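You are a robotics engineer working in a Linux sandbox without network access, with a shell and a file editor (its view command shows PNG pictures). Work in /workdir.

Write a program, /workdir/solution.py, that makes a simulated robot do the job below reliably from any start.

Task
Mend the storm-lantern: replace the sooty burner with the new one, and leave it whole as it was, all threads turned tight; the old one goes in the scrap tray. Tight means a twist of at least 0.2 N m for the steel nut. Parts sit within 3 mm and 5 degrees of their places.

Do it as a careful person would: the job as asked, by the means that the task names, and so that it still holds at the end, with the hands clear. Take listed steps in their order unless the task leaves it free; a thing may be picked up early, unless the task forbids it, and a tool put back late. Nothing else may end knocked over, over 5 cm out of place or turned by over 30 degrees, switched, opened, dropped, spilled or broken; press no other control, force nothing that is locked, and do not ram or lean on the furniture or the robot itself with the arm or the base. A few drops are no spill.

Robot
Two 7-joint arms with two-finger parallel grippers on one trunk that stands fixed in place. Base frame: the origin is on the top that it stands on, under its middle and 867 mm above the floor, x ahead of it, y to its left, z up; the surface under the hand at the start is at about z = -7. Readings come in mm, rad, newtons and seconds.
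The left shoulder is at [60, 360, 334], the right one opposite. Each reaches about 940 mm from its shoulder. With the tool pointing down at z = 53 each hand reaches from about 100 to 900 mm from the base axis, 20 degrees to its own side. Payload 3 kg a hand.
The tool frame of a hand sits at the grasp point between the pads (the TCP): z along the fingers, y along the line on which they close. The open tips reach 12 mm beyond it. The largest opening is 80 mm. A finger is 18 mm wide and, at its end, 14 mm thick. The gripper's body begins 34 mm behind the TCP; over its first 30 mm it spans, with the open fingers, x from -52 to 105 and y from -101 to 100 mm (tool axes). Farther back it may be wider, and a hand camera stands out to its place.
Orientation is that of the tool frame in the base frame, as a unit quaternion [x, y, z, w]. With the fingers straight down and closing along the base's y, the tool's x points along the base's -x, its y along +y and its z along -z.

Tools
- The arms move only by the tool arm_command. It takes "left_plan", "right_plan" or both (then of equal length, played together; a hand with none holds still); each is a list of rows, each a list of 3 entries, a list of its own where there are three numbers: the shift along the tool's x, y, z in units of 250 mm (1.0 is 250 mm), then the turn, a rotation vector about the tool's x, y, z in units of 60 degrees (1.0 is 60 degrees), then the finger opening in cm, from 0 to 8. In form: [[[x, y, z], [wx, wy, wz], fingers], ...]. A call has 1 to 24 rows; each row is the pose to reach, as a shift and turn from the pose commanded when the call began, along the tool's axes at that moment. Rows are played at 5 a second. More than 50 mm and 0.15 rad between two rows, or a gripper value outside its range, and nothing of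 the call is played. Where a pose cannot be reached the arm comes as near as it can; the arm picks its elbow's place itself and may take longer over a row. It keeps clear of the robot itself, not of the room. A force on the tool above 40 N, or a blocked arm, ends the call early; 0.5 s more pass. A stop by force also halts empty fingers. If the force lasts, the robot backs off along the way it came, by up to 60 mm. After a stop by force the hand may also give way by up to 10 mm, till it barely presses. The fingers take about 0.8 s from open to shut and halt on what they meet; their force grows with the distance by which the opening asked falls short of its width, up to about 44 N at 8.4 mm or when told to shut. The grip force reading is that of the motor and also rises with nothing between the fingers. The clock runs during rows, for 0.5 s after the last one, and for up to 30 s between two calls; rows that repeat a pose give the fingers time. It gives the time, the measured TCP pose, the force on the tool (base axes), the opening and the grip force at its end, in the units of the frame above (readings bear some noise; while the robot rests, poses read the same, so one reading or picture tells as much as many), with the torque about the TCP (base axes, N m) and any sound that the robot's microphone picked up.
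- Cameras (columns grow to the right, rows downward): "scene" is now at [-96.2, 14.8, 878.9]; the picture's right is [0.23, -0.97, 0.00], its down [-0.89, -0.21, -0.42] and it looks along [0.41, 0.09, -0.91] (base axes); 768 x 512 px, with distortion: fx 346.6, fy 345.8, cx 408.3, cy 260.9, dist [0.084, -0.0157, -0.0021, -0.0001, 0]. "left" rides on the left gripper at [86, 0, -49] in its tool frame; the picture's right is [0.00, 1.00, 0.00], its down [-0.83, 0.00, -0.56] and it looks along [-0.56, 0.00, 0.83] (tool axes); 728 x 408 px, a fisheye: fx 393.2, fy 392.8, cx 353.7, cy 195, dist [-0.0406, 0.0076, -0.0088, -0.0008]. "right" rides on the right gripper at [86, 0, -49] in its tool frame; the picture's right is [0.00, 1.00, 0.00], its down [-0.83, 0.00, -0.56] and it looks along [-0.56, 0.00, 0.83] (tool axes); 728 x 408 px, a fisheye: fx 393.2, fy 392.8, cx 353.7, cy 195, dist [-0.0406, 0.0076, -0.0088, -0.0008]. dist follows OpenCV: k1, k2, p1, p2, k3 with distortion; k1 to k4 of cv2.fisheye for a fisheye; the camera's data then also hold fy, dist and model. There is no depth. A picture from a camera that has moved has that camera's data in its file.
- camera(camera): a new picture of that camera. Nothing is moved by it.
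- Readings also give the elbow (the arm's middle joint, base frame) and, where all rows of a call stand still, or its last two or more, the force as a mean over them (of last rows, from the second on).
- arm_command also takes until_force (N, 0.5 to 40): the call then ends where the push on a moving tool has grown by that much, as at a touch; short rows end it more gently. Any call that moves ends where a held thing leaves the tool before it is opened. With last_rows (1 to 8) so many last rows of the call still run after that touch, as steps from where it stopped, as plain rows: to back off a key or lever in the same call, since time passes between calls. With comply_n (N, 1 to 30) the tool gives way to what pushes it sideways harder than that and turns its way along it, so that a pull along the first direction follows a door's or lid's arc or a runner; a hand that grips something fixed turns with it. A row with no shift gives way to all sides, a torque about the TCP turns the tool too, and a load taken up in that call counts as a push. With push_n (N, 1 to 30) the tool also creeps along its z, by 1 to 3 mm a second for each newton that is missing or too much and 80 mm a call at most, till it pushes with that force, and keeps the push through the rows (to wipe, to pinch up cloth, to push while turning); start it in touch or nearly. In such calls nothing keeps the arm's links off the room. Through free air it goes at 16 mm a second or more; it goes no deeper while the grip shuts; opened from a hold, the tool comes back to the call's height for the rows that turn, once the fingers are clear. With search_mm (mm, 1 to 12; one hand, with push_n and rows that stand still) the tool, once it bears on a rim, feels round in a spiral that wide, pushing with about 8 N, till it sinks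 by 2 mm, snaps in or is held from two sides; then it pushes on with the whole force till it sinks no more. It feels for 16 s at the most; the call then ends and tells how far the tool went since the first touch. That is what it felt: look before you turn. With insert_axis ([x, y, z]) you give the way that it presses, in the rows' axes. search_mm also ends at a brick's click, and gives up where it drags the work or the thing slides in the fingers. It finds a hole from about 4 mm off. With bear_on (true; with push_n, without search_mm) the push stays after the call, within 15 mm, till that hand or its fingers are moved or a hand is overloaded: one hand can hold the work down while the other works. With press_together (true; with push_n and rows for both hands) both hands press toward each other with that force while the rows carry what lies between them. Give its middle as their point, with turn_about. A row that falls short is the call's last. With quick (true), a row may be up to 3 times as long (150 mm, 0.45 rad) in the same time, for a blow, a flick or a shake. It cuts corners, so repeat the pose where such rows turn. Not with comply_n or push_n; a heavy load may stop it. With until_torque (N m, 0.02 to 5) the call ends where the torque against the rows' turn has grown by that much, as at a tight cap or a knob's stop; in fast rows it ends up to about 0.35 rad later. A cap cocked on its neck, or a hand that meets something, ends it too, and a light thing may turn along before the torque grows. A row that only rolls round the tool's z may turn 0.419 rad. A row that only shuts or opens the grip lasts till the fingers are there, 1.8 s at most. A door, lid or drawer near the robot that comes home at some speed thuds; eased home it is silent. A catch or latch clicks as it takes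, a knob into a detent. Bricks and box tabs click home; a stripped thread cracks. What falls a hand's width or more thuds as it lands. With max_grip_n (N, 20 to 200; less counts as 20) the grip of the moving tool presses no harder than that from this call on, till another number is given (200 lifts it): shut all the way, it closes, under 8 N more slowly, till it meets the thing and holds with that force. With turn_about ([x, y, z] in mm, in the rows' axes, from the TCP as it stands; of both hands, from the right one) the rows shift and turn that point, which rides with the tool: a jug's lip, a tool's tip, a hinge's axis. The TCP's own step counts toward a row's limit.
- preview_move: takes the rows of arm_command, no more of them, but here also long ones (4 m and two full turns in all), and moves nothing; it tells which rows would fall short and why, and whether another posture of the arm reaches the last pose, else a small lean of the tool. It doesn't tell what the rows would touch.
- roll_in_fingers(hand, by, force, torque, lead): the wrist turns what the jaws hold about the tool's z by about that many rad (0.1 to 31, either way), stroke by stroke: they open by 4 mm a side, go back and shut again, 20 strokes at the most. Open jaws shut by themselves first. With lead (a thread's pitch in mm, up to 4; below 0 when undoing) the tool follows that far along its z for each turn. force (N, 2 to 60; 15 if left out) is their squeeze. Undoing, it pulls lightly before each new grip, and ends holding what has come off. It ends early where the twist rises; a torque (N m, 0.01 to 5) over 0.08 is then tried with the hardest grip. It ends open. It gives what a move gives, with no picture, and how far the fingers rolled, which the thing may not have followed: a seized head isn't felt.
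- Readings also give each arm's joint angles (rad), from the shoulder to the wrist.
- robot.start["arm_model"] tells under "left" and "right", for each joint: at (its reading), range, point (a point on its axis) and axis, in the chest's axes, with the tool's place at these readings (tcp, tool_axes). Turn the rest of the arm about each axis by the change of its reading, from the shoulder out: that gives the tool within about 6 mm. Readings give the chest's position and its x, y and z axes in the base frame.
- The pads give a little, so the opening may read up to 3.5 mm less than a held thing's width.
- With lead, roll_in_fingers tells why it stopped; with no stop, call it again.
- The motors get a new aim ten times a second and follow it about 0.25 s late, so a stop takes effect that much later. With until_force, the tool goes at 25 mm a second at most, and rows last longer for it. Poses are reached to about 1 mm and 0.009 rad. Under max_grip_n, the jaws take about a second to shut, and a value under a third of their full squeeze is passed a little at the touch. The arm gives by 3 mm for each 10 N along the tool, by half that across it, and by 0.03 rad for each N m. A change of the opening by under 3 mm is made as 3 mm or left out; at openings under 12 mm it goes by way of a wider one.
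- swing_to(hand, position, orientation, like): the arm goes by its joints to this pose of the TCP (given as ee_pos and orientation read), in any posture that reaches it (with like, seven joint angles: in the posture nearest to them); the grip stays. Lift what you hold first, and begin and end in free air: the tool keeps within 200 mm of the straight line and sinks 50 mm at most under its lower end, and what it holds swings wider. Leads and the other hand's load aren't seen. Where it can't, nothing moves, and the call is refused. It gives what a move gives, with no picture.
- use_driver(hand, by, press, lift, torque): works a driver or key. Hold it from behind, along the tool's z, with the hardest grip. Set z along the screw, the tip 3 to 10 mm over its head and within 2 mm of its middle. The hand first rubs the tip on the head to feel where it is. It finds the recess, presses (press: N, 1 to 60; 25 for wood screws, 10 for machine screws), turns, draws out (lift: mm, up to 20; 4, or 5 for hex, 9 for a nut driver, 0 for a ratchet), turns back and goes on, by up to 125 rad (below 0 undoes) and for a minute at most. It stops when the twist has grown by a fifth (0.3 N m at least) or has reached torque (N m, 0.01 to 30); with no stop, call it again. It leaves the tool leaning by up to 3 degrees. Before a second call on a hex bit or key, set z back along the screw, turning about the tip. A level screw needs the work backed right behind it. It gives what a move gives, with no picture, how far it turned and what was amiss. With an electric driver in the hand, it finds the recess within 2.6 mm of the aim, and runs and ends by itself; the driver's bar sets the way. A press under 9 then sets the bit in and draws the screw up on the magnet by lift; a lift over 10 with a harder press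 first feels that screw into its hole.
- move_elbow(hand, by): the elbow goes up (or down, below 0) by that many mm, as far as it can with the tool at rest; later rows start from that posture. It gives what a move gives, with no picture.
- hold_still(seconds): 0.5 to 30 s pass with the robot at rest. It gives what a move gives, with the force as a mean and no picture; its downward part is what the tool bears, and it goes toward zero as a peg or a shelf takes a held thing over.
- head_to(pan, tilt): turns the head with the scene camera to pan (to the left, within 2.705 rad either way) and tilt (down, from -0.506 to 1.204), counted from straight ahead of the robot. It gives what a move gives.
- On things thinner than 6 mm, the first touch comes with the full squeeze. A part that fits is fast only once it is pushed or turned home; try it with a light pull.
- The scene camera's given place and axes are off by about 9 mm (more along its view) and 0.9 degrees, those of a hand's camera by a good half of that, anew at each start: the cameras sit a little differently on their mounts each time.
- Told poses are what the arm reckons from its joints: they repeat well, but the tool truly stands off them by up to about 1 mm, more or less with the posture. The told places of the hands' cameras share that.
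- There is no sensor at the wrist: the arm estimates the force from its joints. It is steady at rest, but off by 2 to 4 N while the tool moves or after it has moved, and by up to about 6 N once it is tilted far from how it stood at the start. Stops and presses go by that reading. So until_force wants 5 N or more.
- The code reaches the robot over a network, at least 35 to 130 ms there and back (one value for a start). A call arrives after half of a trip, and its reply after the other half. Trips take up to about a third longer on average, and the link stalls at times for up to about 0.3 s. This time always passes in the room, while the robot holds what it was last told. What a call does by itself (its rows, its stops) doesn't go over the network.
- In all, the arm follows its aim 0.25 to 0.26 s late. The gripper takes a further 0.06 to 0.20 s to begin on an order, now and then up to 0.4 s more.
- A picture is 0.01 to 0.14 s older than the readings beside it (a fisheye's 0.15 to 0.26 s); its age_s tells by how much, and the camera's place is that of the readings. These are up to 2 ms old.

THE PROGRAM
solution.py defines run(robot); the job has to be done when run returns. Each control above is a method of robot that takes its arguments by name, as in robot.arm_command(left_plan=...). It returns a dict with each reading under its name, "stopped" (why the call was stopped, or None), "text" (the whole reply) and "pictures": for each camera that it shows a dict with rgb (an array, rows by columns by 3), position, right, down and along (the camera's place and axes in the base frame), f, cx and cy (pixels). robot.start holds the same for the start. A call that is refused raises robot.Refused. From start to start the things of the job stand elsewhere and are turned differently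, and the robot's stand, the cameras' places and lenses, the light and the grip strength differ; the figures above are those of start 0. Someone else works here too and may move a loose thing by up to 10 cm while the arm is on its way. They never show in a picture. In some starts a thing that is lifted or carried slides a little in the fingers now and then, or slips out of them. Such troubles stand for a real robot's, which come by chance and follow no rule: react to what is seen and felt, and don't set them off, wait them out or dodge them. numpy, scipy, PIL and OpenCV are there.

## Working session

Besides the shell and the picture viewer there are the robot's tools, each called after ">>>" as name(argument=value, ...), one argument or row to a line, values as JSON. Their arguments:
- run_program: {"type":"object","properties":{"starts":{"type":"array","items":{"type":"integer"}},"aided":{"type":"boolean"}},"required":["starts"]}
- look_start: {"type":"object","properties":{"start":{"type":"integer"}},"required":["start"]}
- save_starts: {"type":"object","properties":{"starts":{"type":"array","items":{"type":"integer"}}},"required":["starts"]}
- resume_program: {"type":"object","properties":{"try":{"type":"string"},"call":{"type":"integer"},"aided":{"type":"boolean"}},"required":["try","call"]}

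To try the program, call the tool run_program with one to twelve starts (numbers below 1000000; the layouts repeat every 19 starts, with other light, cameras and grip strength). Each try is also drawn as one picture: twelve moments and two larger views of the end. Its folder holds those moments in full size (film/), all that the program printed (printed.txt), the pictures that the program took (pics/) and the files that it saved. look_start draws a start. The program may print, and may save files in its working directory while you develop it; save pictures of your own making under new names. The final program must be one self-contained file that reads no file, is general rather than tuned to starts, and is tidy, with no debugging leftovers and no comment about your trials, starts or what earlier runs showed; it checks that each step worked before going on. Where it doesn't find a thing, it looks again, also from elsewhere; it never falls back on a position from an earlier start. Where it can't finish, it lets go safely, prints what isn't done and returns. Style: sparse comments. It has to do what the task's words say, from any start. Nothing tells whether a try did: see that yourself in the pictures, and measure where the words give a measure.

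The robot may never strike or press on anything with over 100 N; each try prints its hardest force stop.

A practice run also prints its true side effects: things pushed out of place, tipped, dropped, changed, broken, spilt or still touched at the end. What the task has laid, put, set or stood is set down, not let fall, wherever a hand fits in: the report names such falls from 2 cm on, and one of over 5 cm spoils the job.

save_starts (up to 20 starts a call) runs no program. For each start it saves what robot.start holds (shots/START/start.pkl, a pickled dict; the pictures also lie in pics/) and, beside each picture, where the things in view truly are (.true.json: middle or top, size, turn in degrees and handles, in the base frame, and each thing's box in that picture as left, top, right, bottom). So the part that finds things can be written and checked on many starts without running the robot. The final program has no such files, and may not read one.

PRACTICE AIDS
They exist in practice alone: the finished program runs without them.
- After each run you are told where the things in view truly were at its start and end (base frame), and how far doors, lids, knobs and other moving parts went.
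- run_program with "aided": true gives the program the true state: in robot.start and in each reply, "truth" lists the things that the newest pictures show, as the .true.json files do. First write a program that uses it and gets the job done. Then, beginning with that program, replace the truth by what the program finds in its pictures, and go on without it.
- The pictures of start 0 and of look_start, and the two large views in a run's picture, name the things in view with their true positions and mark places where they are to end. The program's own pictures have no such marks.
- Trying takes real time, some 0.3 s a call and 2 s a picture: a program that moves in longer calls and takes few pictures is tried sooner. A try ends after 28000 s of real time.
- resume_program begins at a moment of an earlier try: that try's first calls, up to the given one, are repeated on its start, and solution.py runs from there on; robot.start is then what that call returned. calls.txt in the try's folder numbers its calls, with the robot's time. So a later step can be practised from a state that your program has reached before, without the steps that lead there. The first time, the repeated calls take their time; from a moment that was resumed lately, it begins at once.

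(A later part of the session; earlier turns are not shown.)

```bash
cd /workdir && md5sum solution.py dev/solution_047.py && ls runs | tail -15 && cat runs/047_start134/printed.txt; ls runs/047_start134/pics | sed -n 1,400p | tr '\n' ' '
```

```text
ec52aa7e5bf1a4b28a67bdd4fe6b7cb0  solution.py
ec52aa7e5bf1a4b28a67bdd4fe6b7cb0  dev/solution_047.py
044_start124
045_start124
046_start124
047_start132
047_start133
047_start134
047_start135
047_start136
047_start137
047_start138
047_start139
047_start143
047_start146
047_start147
047_start148
A nut took a twist of 0.48 N m
A nut took a twist of 0.40 N m
The new burner is out of its socket: opening the lantern again
Trying again: no hand can get at the new burner
Trying again: no hand can get at the new burner
Trying again: a pose was out of reach
Trying again: a pose was out of reach
000_left.json 000_left.png 000_right.json 000_right.png 000_scene.json 000_scene.png 009_left.json 009_left.png 012_left.json 012_left.png 021_right.json 021_right.png 024_right.json 024_right.png 029_right.json 029_right.png 033_right.json 033_right.png 036_right.json 036_right.png 044_right.json 044_right.png 052_right.json 052_right.png 056_right.json 056_right.png 065_left.json 065_left.png 068_left.json 068_left.png 072_left.json 072_left.png 076_left.json 076_left.png 079_left.json 079_left.png 088_right.json 088_right.png 099_left.json 099_left.png 1003_left.json 1003_left.png 1013_left.json 1013_left.png 1019_left.json 1019_left.png 1024_left.json 1024_left.png 1030_left.json 1030_left.png 1034_left.json 1034_left.png 1036_left.json 1036_left.png 1043_left.json 1043_left.png 1049_left.json 1049_left.png 1055_left.json 1055_left.png 1059_left.json 1059_left.png 1061_left.json 1061_left.png 1066_left.json 1066_left.png 1071_left.json 1071_left.png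 1077_left.json 1077_left.png 1082_left.json 1082_left.png 1086_left.json 1086_left.png 108_left.json 108_left.png 1098_left.json 1098_left.png 1111_right.json 1111_right.png 1116_right.json 1116_right.png 1130_right.json 1130_right.png 1136_right.json 1136_right.png 1145_right.json 1145_right.png 1154_right.json 1154_right.png 1160_right.json 1160_right.png 1181_right.json 1181_right.png 1191_right.json 1191_right.png 1193_right.json 1193_right.png 119_left.json 119_left.png 1205_right.json 1205_right.png 1207_right.json 1207_right.png 1214_right.json 1214_right.png 1219_right.json 1219_right.png 1227_right.json 1227_right.png 1229_right.json 1229_right.png 1234_right.json 1234_right.png 1242_left.json 1242_left.png 1256_left.json 1256_left.png 130_left.json 130_left.png 140_left.json 140_left.png 150_left.json 150_left.png 164_left.json 164_left.png 175_left.json 175_left.png 184_left.json 184_left.png 193_left.json 193_left.png 198_left.json 198_left.png 205_left.json 205_left.png 216_left.json 216_left.png 227_left.json 227_left.png 237_left.json 237_left.png 247_left.json 247_left.png 258_left.json 258_left.png 269_left.json 269_left.png 279_left.json 279_left.png 290_left.json 290_left.png 298_left.json 298_left.png 308_left.json 308_left.png 314_left.json 314_left.png 319_left.json 319_left.png 321_left.json 321_left.png 328_left.json 328_left.png 333_left.json 333_left.png 340_left.json 340_left.png 344_left.json 344_left.png 346_left.json 346_left.png 353_left.json 353_left.png 359_left.json 359_left.png 365_left.json 365_left.png 369_left.json 369_left.png 371_left.json 371_left.png 379_left.json 379_left.png 387_left.json 387_left.png 393_left.json 393_left.png 403_right.json 403_right.png 414_right.json 414_right.png 416_right.json 416_right.png 423_right.json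 423_right.png 428_right.json 428_right.png 440_right.json 440_right.png 442_right.json 442_right.png 449_right.json 449_right.png 453_right.json 453_right.png 459_right.json 459_right.png 465_right.json 465_right.png 474_left.json 474_left.png 483_left.json 483_left.png 485_left.json 485_left.png 492_left.json 492_left.png 500_left.json 500_left.png 510_left.json 510_left.png 512_left.json 512_left.png 517_left.json 517_left.png 520_left.json 520_left.png 531_left.json 531_left.png 540_left.json 540_left.png 551_left.json 551_left.png 565_left.json 565_left.png 575_left.json 575_left.png 584_left.json 584_left.png 594_left.json 594_left.png 611_left.json 611_left.png 621_left.json 621_left.png 623_left.json 623_left.png 629_left.json 629_left.png 636_left.json 636_left.png 638_left.json 638_left.png 649_left.json 649_left.png 663_left.json 663_left.png 671_left.json 671_left.png 680_left.json 680_left.png 696_left.json 696_left.png 706_left.json 706_left.png 716_left.json 716_left.png 725_left.json 725_left.png 733_left.json 733_left.png 735_left.json 735_left.png 737_left.json 737_left.png 739_left.json 739_left.png 741_left.json 741_left.png 743_left.json 743_left.png 745_left.json 745_left.png 747_left.json 747_left.png 749_left.json 749_left.png 751_left.json 751_left.png 753_left.json 753_left.png 756_left.json 756_left.png 766_left.json 766_left.png 772_left.json 772_left.png 774_left.json 774_left.png 776_left.json 776_left.png 778_left.json 778_left.png 780_left.json 780_left.png 782_left.json 782_left.png 784_left.json 784_left.png 786_left.json 786_left.png 788_left.json 788_left.png 791_left.json 791_left.png 799_left.json 799_left.png 803_left.json 803_left.png 808_left.json 808_left.png 814_left.json 814_left.png 828_left.json 828_left.png 842_left.json 842_left.png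 852_left.json 852_left.png 863_left.json 863_left.png 871_left.json 871_left.png 886_left.json 886_left.png 896_left.json 896_left.png 907_left.json 907_left.png 917_left.json 917_left.png 925_left.json 925_left.png 930_left.json 930_left.png 936_left.json 936_left.png 946_left.json 946_left.png 955_left.json 955_left.png 965_left.json 965_left.png 975_left.json 975_left.png 984_left.json 984_left.png 995_left.json 995_left.png 
```

```bash
cd /workdir && wc -l src/*.py solution.py && cat src/d_job.py
```

```text
   300 src/a_geom.py
   396 src/b_vision.py
   238 src/c_arm.py
   785 src/d_job.py
  1719 solution.py
  3438 total
# ---------------------------------------------------------------- handling

SURE = 0.36  # the share of its outline that a thing has to show
FARTHEST = 460  # the wrists stay this side of the back of the table, which the looks do not chart
TRIES = 30


class Handler:
    """Finds things, takes parts and puts them down."""

    def __init__(self, robot, things):
        self.arms, self.things, self.bench = [Arm(robot, 'left'), Arm(robot, 'right')], things, Bench()
        self.active, self.booked, self.detours, self.misfit = self.arms[0], [], [], 0

    @property
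    def scene(self):
        return [thing for thing in self.things if not thing.lost and not getattr(thing.base, 'lost', False)]

    def others(self, thing):
        return [other for other in self.things if other.base is thing or other in self.scene and other is not thing]

    def obstacles(self, *but):
        """Points on the robot and on things; as hands come from above, the space under a thing counts too."""
        clouds = [thing.points for thing in self.scene if thing not in but and thing.base not in self.arms]
        return np.concatenate([TRUNK] + [points[::1 + 2 * bool(drop)] - UP * drop for points in clouds
                                         for drop in np.arange(0, max(points[:, 2].min() - 30, 1), 40)])

    def effort(self, arm, pose):
        if pose[2, 2] > STEEP or pose[0, 3] - 150 * pose[0, 2] > FARTHEST:
            return np.inf
        if any(max(apart(pose, other)) < 25 for other in arm.refused):
            return np.inf
        return arm.strain(pose) + (arm is not self.active)

    def crowding(self, arm, pose, gap, points):
        corners = carry(pose, np.r_[CORNERS, list(product((-9.5, 9.5), (-gap / 2 - 20, gap / 2 + 20), (10.5,)))])
        gaps = np.r_[hand_gaps(pose, gap, points), (corners[:, 2] - self.bench.level(corners[:, :2])).min()]
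        if gaps.min() < 1.2:
            return np.inf
        links = arm.link_gap(pose, points[len(TRUNK):])
        clutter = min(*hand_gaps(pose, gap, self.bench.clutter), arm.link_gap(pose, self.bench.clutter))
        if links < -12 or clutter < 3 and self.bench.overhang(pose[:2, 3]) > 150:
            return np.inf
        return (4 / gaps).sum() + 20 * np.exp(-links / 9) + 18 * np.exp(-max(clutter, -8) / 22) + 35 * (clutter < 3)

    def choose(self, options, gap, points):
        """Of options (extra cost, arm, hand pose), the one of least cost in all, with that cost."""
        best = np.inf, None, None
        rated = [(extra + self.effort(arm, pose), arm, pose) for extra, arm, pose in options if extra < np.inf]
        for cost, arm, pose in sorted(rated, key=FIRST):
            if cost >= best[0]:
                break
            cost += self.crowding(arm, pose, gap, points)
            if cost < best[0]:
                best = cost, arm, pose
        return best

    def travel(self, arm, goal, target=None):
        """With the other arm parked, go to the goal; a target is where the hand is to go from there."""
        self.active, arm.target = arm, goal if target is None else target
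        for other in self.arms:
            if other is not arm:
                self.park(other)
        far = self.cross(arm, goal)
        if not arm.straighten(.35 if far else .9):
            arm.refused.append(arm.target)
            self.park(arm)
            raise Setback('the arm would have to twist')
        if far and not arm.can_reach(goal, arm.target):
            arm.refuse('the arm cannot get there')
        if max(apart(arm.aim, goal)) > 2:
            arm.move(goal, step=30 if hand_gaps(goal, arm.gap, self.bench.clutter).min() > 8 else 8)

    def park(self, arm):
        if not arm.parked:
            self.cross(arm, arm.rest)
            arm.tuck()

    def cross(self, arm, goal):
        """Go up and over to above the goal, no higher than things demand; tell whether that was far."""
        things, blocks = self.obstacles(), laden(carry(arm.load.pose, arm.load.cloud)) if arm.load else HAND
        points, parked, arm.parked = np.r_[things, self.bench.clutter], arm.parked, False
        if arm.shortfalls > 1:
            self.back_out(arm, points, blocks)
        way = max(apart(raised(arm.aim, (goal - arm.aim)[2, 3]), goal))
        if way < 4:
            return False
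        least = 240 if len(self.scene) < len(self.things) else 170 if way > 60 else -np.inf
        z = max(min(arm.aim[2, 3], goal[2, 3]), least + (arm.load.height if arm.load else 0))
        while True:
            up, over = (raised(pose, max(z - pose[2, 3], 0)) for pose in (arm.aim, goal))
            if z > 380 or all(hand_gaps(pose, arm.gap, points, blocks).min() > 14
                              and arm.link_gap(pose, things[len(TRUNK):]) > 25 for pose in arm.path(up, over, step=20)):
                break
            z += 20
        for pose in (up, over):
            if max(apart(arm.aim, pose)) > 2:
                arm.move(pose, step=30 if arm.load else 45)
            if pose is up and way > 60 and not parked:
                arm.straighten(.9)
        return way > 20

    @staticmethod
    def back_out(arm, points, blocks):
        """Leave the edge of the arm's reach for the easiest pose near by to which the way is clear."""
        place, inward = arm.aim[:3, 3], unit((arm.shoulder - arm.aim[:3, 3]) * (1, 1, 0))
        righting = swing(arm.aim[:3, 2], -UP)
        poses = [frame(place + inward * shift + UP * (rise + 60 * share), righting * share) @ frame(-place) @ arm.aim
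                 for share, shift, rise in product((0, .5, 1), (0, 30, 70, -30), (10, 50))]
        least = min(14, .8 * hand_gaps(arm.aim, arm.gap, points, blocks).min())
        for pose in sorted(poses, key=arm.strain):
            way = arm.path(arm.aim, pose, step=10, turn=4)
            if all(hand_gaps(at, arm.gap, points, blocks).min() > least for at in way) and arm.can_reach(pose):
                return arm.move(pose, step=20, turn=5)

    def survey(self, shift=0):
        views = []
        for arm in sorted(self.arms, key=lambda arm: arm is not self.active):
            for y in () if arm.load else (160, 480) if arm is self.active else (480, 160):
                self.travel(arm, hand_pose((344 + 50 * abs(shift), y * arm.sign + 70 * shift, 390), 25 * shift, 30))
                views.append(arm.snap())
        return views

    def look_at(self, thing, views=()):
        """Close pictures of where the thing is thought to be: these and, if it can be had, one from elsewhere."""
        target, others = np.r_[thing.centre[:2], thing.points[:, 2].max()], self.others(thing)
        hidden = partial(masked, thing.points[::12], bodies=[other for other in others if other.base is not thing])
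        options = []
        for arm, yaw, pitch, distance in product(self.arms, range(0, 360, 20), (-20, 0, 25, 50), (130, 185, 240)):
            pose = backed(hand_pose(target, yaw, pitch), distance)
            if not arm.load and self.effort(arm, pose) < CRAMPED:
                eye = (pose @ arm.camera.pose)[:3, 3]
                stale = any(unit(eye - target) @ unit(view.pose[:3, 3] - target) > .85 for view in views)
                options.append((distance / 30 + 15 * hidden(eye).mean() + 12 * stale, arm, pose))
        _, arm, pose = self.choose(options, 80, self.obstacles(thing))
        if arm is None:
            return list(views)
        arm.gap = 80
        self.travel(arm, pose)
        return [*views, arm.snap()]

    def confirm(self, thing, dismissed, enough):
        """Tell whether a close look finds the thing, or a second one where the first leaves a doubt."""
        views, score = [], SURE
        for _ in range(2):
            if SURE / 2 < score <= enough:
                views = self.look_at(thing, views)
                score = find(views, thing, self.others(thing), self.bench, dismissed) if views else 0
        return score > enough

    def locate(self, thing, views=None):
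        """Look for a thing where it was last, then all over the table; only a close look settles it."""
        thing.lost = True
        for shift in (0, 1, -1):
            dismissed = [thing.bulk] if thing.fumbles == 5 and not shift else []
            for _ in range(4):
                if thing.pose is not None:
                    place, seen = thing.bulk, self.confirm(thing, dismissed, SURE + .07 * (not shift))
                    if seen and norm(thing.bulk - place) < 60:
                        thing.lost = False
                        if isinstance(thing, Part) and thing.seated:
                            thing.attach(thing.home)
                        return
                    dismissed.append(place)
                    if seen:
                        continue
                views = views or self.survey(shift)
                if not find(views, thing, self.others(thing), self.bench, dismissed):
                    break
            views = None
        raise Failure(f'the {thing.name} was not found')

    def watch(self, arm, thing):
        """Bring what the hand holds, a thing and what it stands on up to date with a new picture."""
        views = [arm.snap()]
        if arm.load and not arm.load.lost:
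            self.follow_load(views, arm.load)
        if thing.base is None:
            self.follow(views, thing)
        elif thing is not arm.load:
            self.follow(views, thing.base)
            if not isinstance(thing, Nut):
                thing.pose = frame((*thing.pose[:2, 3], thing.seat[2, 3]))
            if track(views, thing, thing.spread(1, 2 if isinstance(thing, Nut) else .1), self.scene) < SURE / 2:
                self.lose(thing)
                raise Setback(f'the {thing.name} is not in its place')

    @staticmethod
    def lose(part):
        part.attach(None)
        part.lost = True

    def follow(self, views, thing):
        if in_sight(views, thing, self.scene) < 40:
            return
        before, rise = thing.pose, 2
        if thing.solids is TANK and abs(self.bench.top - before[2, 3]) < 5:
            thing.pose, rise = raised(before, self.bench.top - before[2, 3]), .1
        score = track(views, thing, thing.spread(3, rise), self.scene)
        if isinstance(thing, Nut):
            this_side_up = thing.pose
            thing.upend()
            if track(views, thing, thing.spread(3, rise), self.scene) < score + .05:
                thing.pose = this_side_up
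        if score < SURE:
            thing.lost, thing.pose = True, before
            if find(views, thing, self.others(thing), self.bench) < SURE:
                thing.pose = before
            raise Setback(f'the {thing.name} is not where it was')
        if max(apart(before, thing.pose)) > 8:
            raise Setback(f'the {thing.name} has moved')

    def follow_load(self, views, part):
        """A held part may slide down, or swivel between the pads."""
        held, down = part.pose, -part.base.world[2, :3] * (1, 0, 1)
        best = SURE / 2, held
        for angle in sorted(range(-90, 91, 15), key=abs):
            for slide, swivel in product((0, 4, 8), (6,) if angle else (.3, 6)):
                part.pose = frame(down * slide, (0, angle, 0)) @ held
                spread = 4, .1, 2 if part.paint == 'glass' else 4, .3, swivel, .3 if part.round else 4
                score = track(views, part, spread, self.scene) * min(in_sight(views, part, self.scene) / 90, 1)
                doubt = (slide + swivel) / 150 + (apart(held, part.pose)[1] > 8) / 12
                best = max(best, (score - doubt, part.pose), key=FIRST)
            if best[0] > SURE:
                break
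        part.pose = best[1]
        if apart(held, part.pose)[1] > 8:
            raise Setback(f'the {part.name} has turned in the fingers')

    def grasps(self, part, pose, gone=()):
        """For each arm and way of holding the part at that pose: the least cost and the hand's pose."""
        points, found = np.r_[self.obstacles(part, *gone), carry(pose, part.cloud)], {}
        for (bend, side, hands), arm in product(part.holds(pose, 6), self.arms):
            cost, _, hand = self.choose([(0, arm, hand) for hand in hands], part.gap, points)
            if hand is not None:
                found[arm, bend, side] = cost, hand
        return found

    def tilt_cost(self, tilt):
        return (1.5 + len(self.detours)) * abs(tilt)

    def best_grasp(self, part, onward):
        """One of the onward grasps if that is handy, else one from which the part can be set down better."""
        options = [(np.inf, None, None)]
        detour = 20 + 8 * len(self.detours) + min((cost for cost, _ in onward.values()), default=0)
        for key, (cost, hand) in self.grasps(part, part.world).items():
            if key in onward:
                options.append((cost + onward[key][0], key, hand))
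            options.append((cost + detour + self.tilt_cost(part.least_tilt(inv(part.world) @ hand)), key, hand))
        return min(options, key=FIRST)[1:]

    def take(self, part, onward=None):
        self.unload()
        part.fumbles += 1
        if part.fumbles > 2 and part.fumbles % 2 and part.width < 40:
            arm = self.fish(part)
        else:
            key, hand = self.best_grasp(part, onward or {})
            if not key:
                if part.paint == 'glass' and part.tilt > 45:  # the two ends of the glass are alike
                    part.upend()
                self.make_way(part)
                part.lost = part.base is None and part.fumbles == 2
                self.stuck(f'no hand can get at the {part.name}')
            arm = key[0]
            self.close_in(arm, part, hand)
        arm.grip(part)
        self.lift(arm, part)
        part.fumbles = 0

    def fish(self, part):
        """Bring the fingers round the bulk of a small part, however it lies; it counts as lost till it is put down."""
        place, gap = part.bulk, part.gap + 8
        hands = [hand_pose(place, yaw, pitch) for yaw in range(0, 360, 10) for pitch in range(-20, 51, 10)]
        options = [(2 * rise + 6 * abs(hand[:3, 1] @ part.world[:3, 2]), arm, raised(hand, rise))
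                   for arm, hand, rise in product(self.arms, hands, range(1, 16, 3))]
        _, arm, hand = self.choose(options, gap, self.obstacles(part))
        self.lose(part)
        if arm is None:
            self.stuck(f'no hand can get at the {part.name}')
        arm.gap = gap
        self.travel(arm, backed(hand, 45), hand)
        arm.creep(hand)
        arm.refused.append(hand)
        yaw = bearing(part.world[:3, 2])
        part.pose = frame(place - UP * part.radius) @ part.resting(90, yaw + wrap(bearing(hand[:3, 1]) + 90 - yaw, 180))
        return arm

    def unload(self):
        for arm in self.arms:
            if arm.load:
                self.set_aside(arm.load)

    def make_way(self, part):
        """Move a bigger part that keeps the hands from this one."""
< truncated lines 302-481 >
...g.base not in self.arms:
                        self.locate(thing)
                if step():
                    return
            except self.setbacks as trouble:
                print(f'Trying again: {trouble}')
        raise Failure('it went wrong too often')

    def draw_back(self):
        for arm in self.arms:
            arm.draw_back()
        return True

    def get_bearings(self):
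        views = self.survey()
        for arm in self.arms:
            seat_camera([view for view in views if view.camera is arm.camera])
        self.locate(self.lantern, views)
        self.calibrate()
        for thing in (self.new, self.tray):
            thing.lost = find(views, thing, self.others(thing), self.bench) == 0
        self.bench.chart(views, self.scene, self.lantern)
        for thing in (self.new, self.tray):
            self.locate(thing, views)
        stand = Thing('burner stand', STAND, tilts=(0,))
        if find(views, stand, self.scene, self.bench) > .3 and self.bench.overhang(stand.bulk[:2]) < 0:
            stand.lost = False
            self.things.append(stand)
            self.bench.chart(views, self.scene, self.lantern)
        return True

    def calibrate(self):
        """Find how the cameras sit on the hands, from looks at the lantern from all round."""
        views, free = [], {self.lantern: (9, 9, 9, .01, .01, 9)}
        for arm in sorted(self.arms, key=lambda arm: arm is not self.active):
            own = list(self.circle(arm, self.lantern.centre))
            views += own
            free[arm.camera] = 4, 4, 4, .6, .6, .6
            for slacks in ((24, 18, 14) + COARSE, COARSE):
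                fit(views, free, self.scene, slacks)
            if len(own) < 2 or match(own, self.lantern, self.scene) < SURE:
                raise Setback('the looks at the lantern do not agree')

    def circle(self, arm, target):
        away, middle = unit((target - arm.shoulder) * (1, 1, 0)), bearing(target - arm.shoulder) - 45 * arm.sign
        for turn, pitch in ((0, 25), (-60, 0), (-120, 0), (60, 0), (120, 0)):
            options = [(abs(slant - pitch) / 5 + abs(out) / 60 + rise / 50, arm,
                        backed(hand_pose(target + out * away, middle + turn, slant), 90 + rise))
                       for slant in (0, 25) for out in (0, 50, -50, 100) for rise in (0, 50)]
            _, _, pose = self.choose(options, 80, self.obstacles())
            if pose is not None:
                with suppress(Setback):
                    self.travel(arm, pose)
                    yield arm.snap()

    def allot(self):
        """Before anything is set aside, book the room that the hands and the hood will need."""
        fitted, hood = [thing for thing in self.things if thing.base is self.lantern], self.hood
        for part, pose in ((self.new, self.new.goal), (self.sooty, raised(self.tray.world, 4))):
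            self.book(part, pose, self.grasps(part, pose, fitted))
        best, grasps = (np.inf, hood.world), self.grasps(hood, hood.world, fitted)
        for (arm, *_), (cost, hand) in sorted(grasps.items(), key=lambda item: item[1][0])[:6]:
            extra, pose, _ = self.best_place(hood, arm, inv(hood.world) @ hand, {arm: 0})
            best = min(best, (2 * cost + extra, pose), key=FIRST)
        self.plans[hood] = self.grasps(hood, best[1], fitted)
        self.book(hood, best[1], self.plans[hood])
        return True

    def prepare(self):
        """While the table is still clear, stand the new burner where the hand that will fit it can take it."""
        part = self.new
        onward = self.grasps(part, part.goal, [thing for thing in self.things if thing.base is self.lantern])
        if part.base is None:
            key, hand = self.best_grasp(part, onward)
            if key and (key in onward or not onward or len(self.detours) > 4):
                self.book(part, part.world, {key: (0, hand)})
                return True
            self.take(part, onward)
        self.set_aside(part, onward)

    def remove(self, part):
        """Set a part aside if it is on the lantern, or has fallen on top of it."""
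        under = self.bench.level(part.bulk[:2], self.others(part))
        if part.base is self.lantern or part.base is None and min(under, part.bulk[2]) > self.bench.top + 100:
            self.take(part, self.plans.get(part))
        self.unload()
        return True

    def tidy(self, nut):
        """While the open lantern leaves the hands room, put a fallen nut right side up in a handy place."""
        self.unload()
        if not (nut.lost or nut.dropped or nut.tilt > 25) or nut.fumbles > 3 or len(self.detours) > 5:
            return True
        if not nut.lost:
            self.take(nut)

    def scrap(self):
        part, floor = self.sooty, raised(self.tray.world, 4)
        inside = part.base is None and (np.abs(carry(inv(floor), part.bulk)) < (42, 32, 32)).all()
        if inside and (not part.dropped or part.fumbles > 3):
            return True
        poses = [floor @ part.resting(90, yaw) for yaw in (90, 270) if part.tilt > 25] + [floor]
        onward = {key: grasp for pose in poses for key, grasp in self.grasps(part, pose).items()}
        if part.base not in self.arms:
            self.take(part, onward)
        options = [(abs(tilt) / 5, part.base, floor @ part.resting(tilt, yaw) @ leaving)
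                   for tilt, leaving in part.set_downs(inv(part.pose)) for yaw in range(0, 360, 10)]
        _, _, hand = self.choose(options, part.gap + 4, self.obstacles())
        if hand is None:
            self.set_aside(part, onward)
        else:
            self.set_down(part, hand, self.tray)

    def install(self, part):
        if part.base is self.lantern and not part.dropped:
            return True
        if part.base not in self.arms:
            self.take(part, self.grasps(part, part.goal))
        arm, seat = part.base, part.goal
        options = [(0, arm, turned(seat, spin) @ inv(part.pose)) for spin in range(0, 360, 4 if part.round else 360)]
        _, _, hand = self.choose(options, part.gap, self.obstacles())
        if hand is None or part.lost:
            self.set_aside(part, self.grasps(part, seat))
        else:
            self.insert(part, inv(self.lantern.world) @ hand @ part.pose)

    def insert(self, part, place):
        """Lower the held part into its place, feeling round a little where it lands too high."""
        def hand(x=0, y=0):
            return self.lantern.world @ place @ frame((x, y, 0)) @ inv(part.pose)

        arm = part.base
        for height in (max(part.depth + 45, self.lantern.top + 15 - place[2, 3]), part.depth + 10):
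            self.travel(arm, raised(hand(), height), hand())
            self.watch(arm, self.lantern)
        for offset in ((0, 0), (1.1, 0), (-1.1, 0), (0, 1.1), (0, -1.1), (2.2, 0), (-2.2, 0)):
            home = hand(*offset)
            arm.settle(raised(home, part.depth + 2))
            arm.move(raised(home, 1.5 if part in self.nuts else -1), step=2, until_force=7)
            if arm.world[2, 3] - home[2, 3] < 4.5:
                return self.release(arm, self.lantern)
            arm.move(raised(home, part.depth + 10), step=5)
            self.watch(arm, self.lantern)
        self.set_aside(part)
        raise Setback(f'the {part.name} did not go into its place')

    def stroke(self, nut, short):
        """The longest turn that one grip can give the nut: its angle, the arm, and its clockwise end.
        The fingers have room to open at its ends; all along it if it may be cut short."""
        points, options = self.obstacles(nut), []
        for pitch, arm in product((0, 20, -15, 30), self.arms):
            if pitch and any(option[0] > (60 if short else 170) for option in options):
                break
            middle = bearing(nut.centre - arm.shoulder) - 45 * arm.sign
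            poses = [hand_pose(nut.centre, middle + 4 * k, pitch) for k in range(-37, 38)]
            roomy = [hand_gaps(raised(pose, -3 * short), nut.gap, points).min() > 1.2 for pose in poses]
            free = [self.effort(arm, pose) + self.effort(arm, backed(pose, 36)) < CRAMPED
                    and (wide or not short and hand_gaps(pose, nut.width, points).min() > 1)
                    for pose, wide in zip(poses, roomy)]
            for _, span in groupby(range(len(poses)), free.__getitem__):
                ends = [k for k in span if free[k] and roomy[k]]
                if ends:
                    options.append((4 * (ends[-1] - ends[0]), arm, poses[ends[0]]))
        if short and not any(option[0] > 45 for option in options):
            return self.stroke(nut, False)
        if not any(option[0] > 30 for option in options):
            self.stuck('no hand can turn the nut')
        return max(options, key=lambda option: option[0] * (1.4 if option[1] is self.active else 1))

    def grip_nut(self, nut, sense, squeeze, short=False):
        """Grip the nut afresh for a turn in that sense; give the arm and the angle that it has room for."""
        angle, arm, hand = self.stroke(nut, short)
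        hand = turned(hand, angle * (sense < 0))
        if apart(arm.aim, backed(hand, 36))[0] < 4:
            arm.revolve(arm.polar(hand)[5] - arm.polar(arm.aim)[5])
        self.close_in(arm, nut, hand)
        if not -1 < nut.turns - nut.sunk < 1.8:
            nut.turns = min(nut.sunk + .6, THREAD)
            raise Setback('the nut has not followed its thread')
        arm.grip(nut, squeeze)
        return arm, angle

    @staticmethod
    def turn_nut(arm, nut, angle):
        yaw = arm.polar(arm.world)[5]
        try:
            arm.revolve(angle, angle / 360)
        finally:
            nut.wind((yaw - arm.polar(arm.world)[5]) / 360)

    def leave_nut(self, arm, nut):
        """Open no wider than the hood's cap allows."""
        room = hand_gaps(arm.aim, nut.width, self.obstacles(nut))[0]
        arm.fingers(float(np.clip(nut.width + 2 * room - 3, nut.width + 4, nut.gap)))
        arm.move(backed(arm.aim, 36), step=20 if room > 6 else 4)
        arm.gap = nut.gap

    def unscrew(self, nut):
        while nut.base is self.lantern and not nut.dropped:
            arm, angle = self.grip_nut(nut, 1, 200 if nut.turns > THREAD - .1 else 30)
            self.turn_nut(arm, nut, angle)
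            if nut.turns > -.2:
                self.leave_nut(arm, nut)
            else:
                self.lift(arm, nut)
        return self.remove(nut)

    def run_down(self, nut):
        if nut.base is not self.lantern or nut.dropped:
            nut.turns = 0
            return self.install(nut)
        while nut.turns < THREAD - .15:
            left = 360 * (THREAD - .1 - nut.turns)
            arm, angle = self.grip_nut(nut, -1, 20, short=left < 300)
            if nut.turns < 1.5:
                arm.move(raised(arm.aim, -.6))
            self.turn_nut(arm, nut, -min(angle, left))
            self.leave_nut(arm, nut)
        return True

    def tighten(self, nut):
        """Turn in short steps, pressing the lantern onto the table, till the twist lasts or the nut stalls under it:
        then its corners pry the fingers apart, or the lantern turns along."""
        twists, pried = [], 0
        for _ in range(3):
            arm, angle = self.grip_nut(nut, -1, 200, short=True)
            arm.move(raised(arm.aim, -4))
            idle, stood = arm.twist, self.lantern.pose
            for _ in range(angle // 10):  # ends well short of the hood's cap
                opening = arm.opening
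                arm.revolve(-8, turn=4)
                twists.append(arm.twist - idle)
                felt = sum(twist > TIGHT for twist in twists)
                pried += max(arm.opening - opening, 0)
                _, self.lantern.pose = max(self.drags([arm.snap()], nut.centre), key=FIRST)
                tight = felt > (0 if pried > .35 else 12) or apart(stood, self.lantern.pose)[1] > 4
                if tight:
                    break
            self.leave_nut(arm, nut)
            if tight:
                print(f'A nut took a twist of {max(twists):.2f} N m')
                self.watch(arm, nut)
                return nut.sunk > THREAD - 1.5

    def slacken(self, nut):
        """Break a tightened nut loose, pressing the lantern onto the table so that it does not turn along."""
        nut.turns = THREAD + .1
        arm, angle = self.grip_nut(nut, 1, 200, short=True)
        arm.move(raised(arm.aim, -4))
        self.turn_nut(arm, nut, .7 * angle)
        self.leave_nut(arm, nut)
        return True

    def drags(self, views, pivot):
        """Fits of the lantern, with their matches, from poses in which it has turned along with a nut."""
        lantern, last = self.lantern, self.lantern.pose
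        for angle in (0, -4, -8):
            lantern.pose = frame(pivot, UP * angle) @ frame(-pivot) @ last
            fit(views, {lantern: lantern.spread(3, .1)}, self.scene)
            yield match(views, lantern, self.scene) + angle / 200, lantern.pose

    def review(self):
        """Look at the new burner through the glass; if it has jumped out of its socket, fit it anew."""
        views = []
        for _ in range(3):
            self.new.pose = self.new.seat
            views = self.look_at(self.new, views)
            if not views:
                return True
            self.follow(views[-1:], self.lantern)
            score = track(views[-1:], self.new, self.new.spread(1, 1), self.scene)
            wick = views[-1].project(carry(self.new.world, [[self.new.solids[-1].middle - UP]]))
            if score + sample(likeness(views[-1].tones(), 'steel'), wick).item() / 2 > .42:
                return True
        print('The new burner is out of its socket: opening the lantern again')
        for nut in self.nuts:
            self.attempt(partial(self.slacken, nut))
        for _, step in self.opening():
            self.attempt(step)
        self.lose(self.new)
        for _, step in self.closing():
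            self.attempt(step)
        return True

    def finish(self):
        """Put down whatever is still held, if need be right under the hand, and take the hands away."""
        for _ in range(TRIES):
            with suppress(*self.setbacks):
                for arm in self.arms:
                    arm.recover()
                self.unload()
        for arm in 2 * self.arms:
            with suppress(*self.setbacks):
                if arm.load:
                    arm.move(raised(arm.aim, self.bench.table - arm.load.points[:, 2].min()), step=3, until_force=7)
                    self.release(arm, None)
                self.park(arm)


def run(robot):
    job = Repair(robot)
    steps = list(job.steps())
    try:
        while steps:
            job.attempt(steps[0][1])
            steps.pop(0)
    except Failure as trouble:
        print(f'Stopped: {trouble}')
    finally:
        job.finish()
        print('Not done: ' + '; '.join(name for name, _ in steps) if steps else 'The lantern is mended')
```

```bash
cd /workdir && python - <<'E'
from PIL import Image, ImageDraw
ns=['414_right','423_right','428_right','440_right','465_right','474_left','485_left','531_left','733_left','766_left','799_left','803_left','808_left','1082_left','1086_left','1098_left']
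W=Image.new('RGB',(4*500,4*280))
for i,n in enumerate(ns):
    im=Image.open(f'runs/047_start134/pics/{n}.png').convert('RGB').resize((500,280))
    ImageDraw.Draw(im).text((5,5),n,fill='yellow')
    W.paste(im,(i%4*500,i//4*280))
W.save('dev/m134.png')
E
ls runs/047_start134; tail -3 runs/047_start134/calls.txt | cut -c1-300
```

```text
pics
printed.txt
solution.pytail: cannot open 'runs/047_start134/calls.txt' for reading: No such file or directory
```

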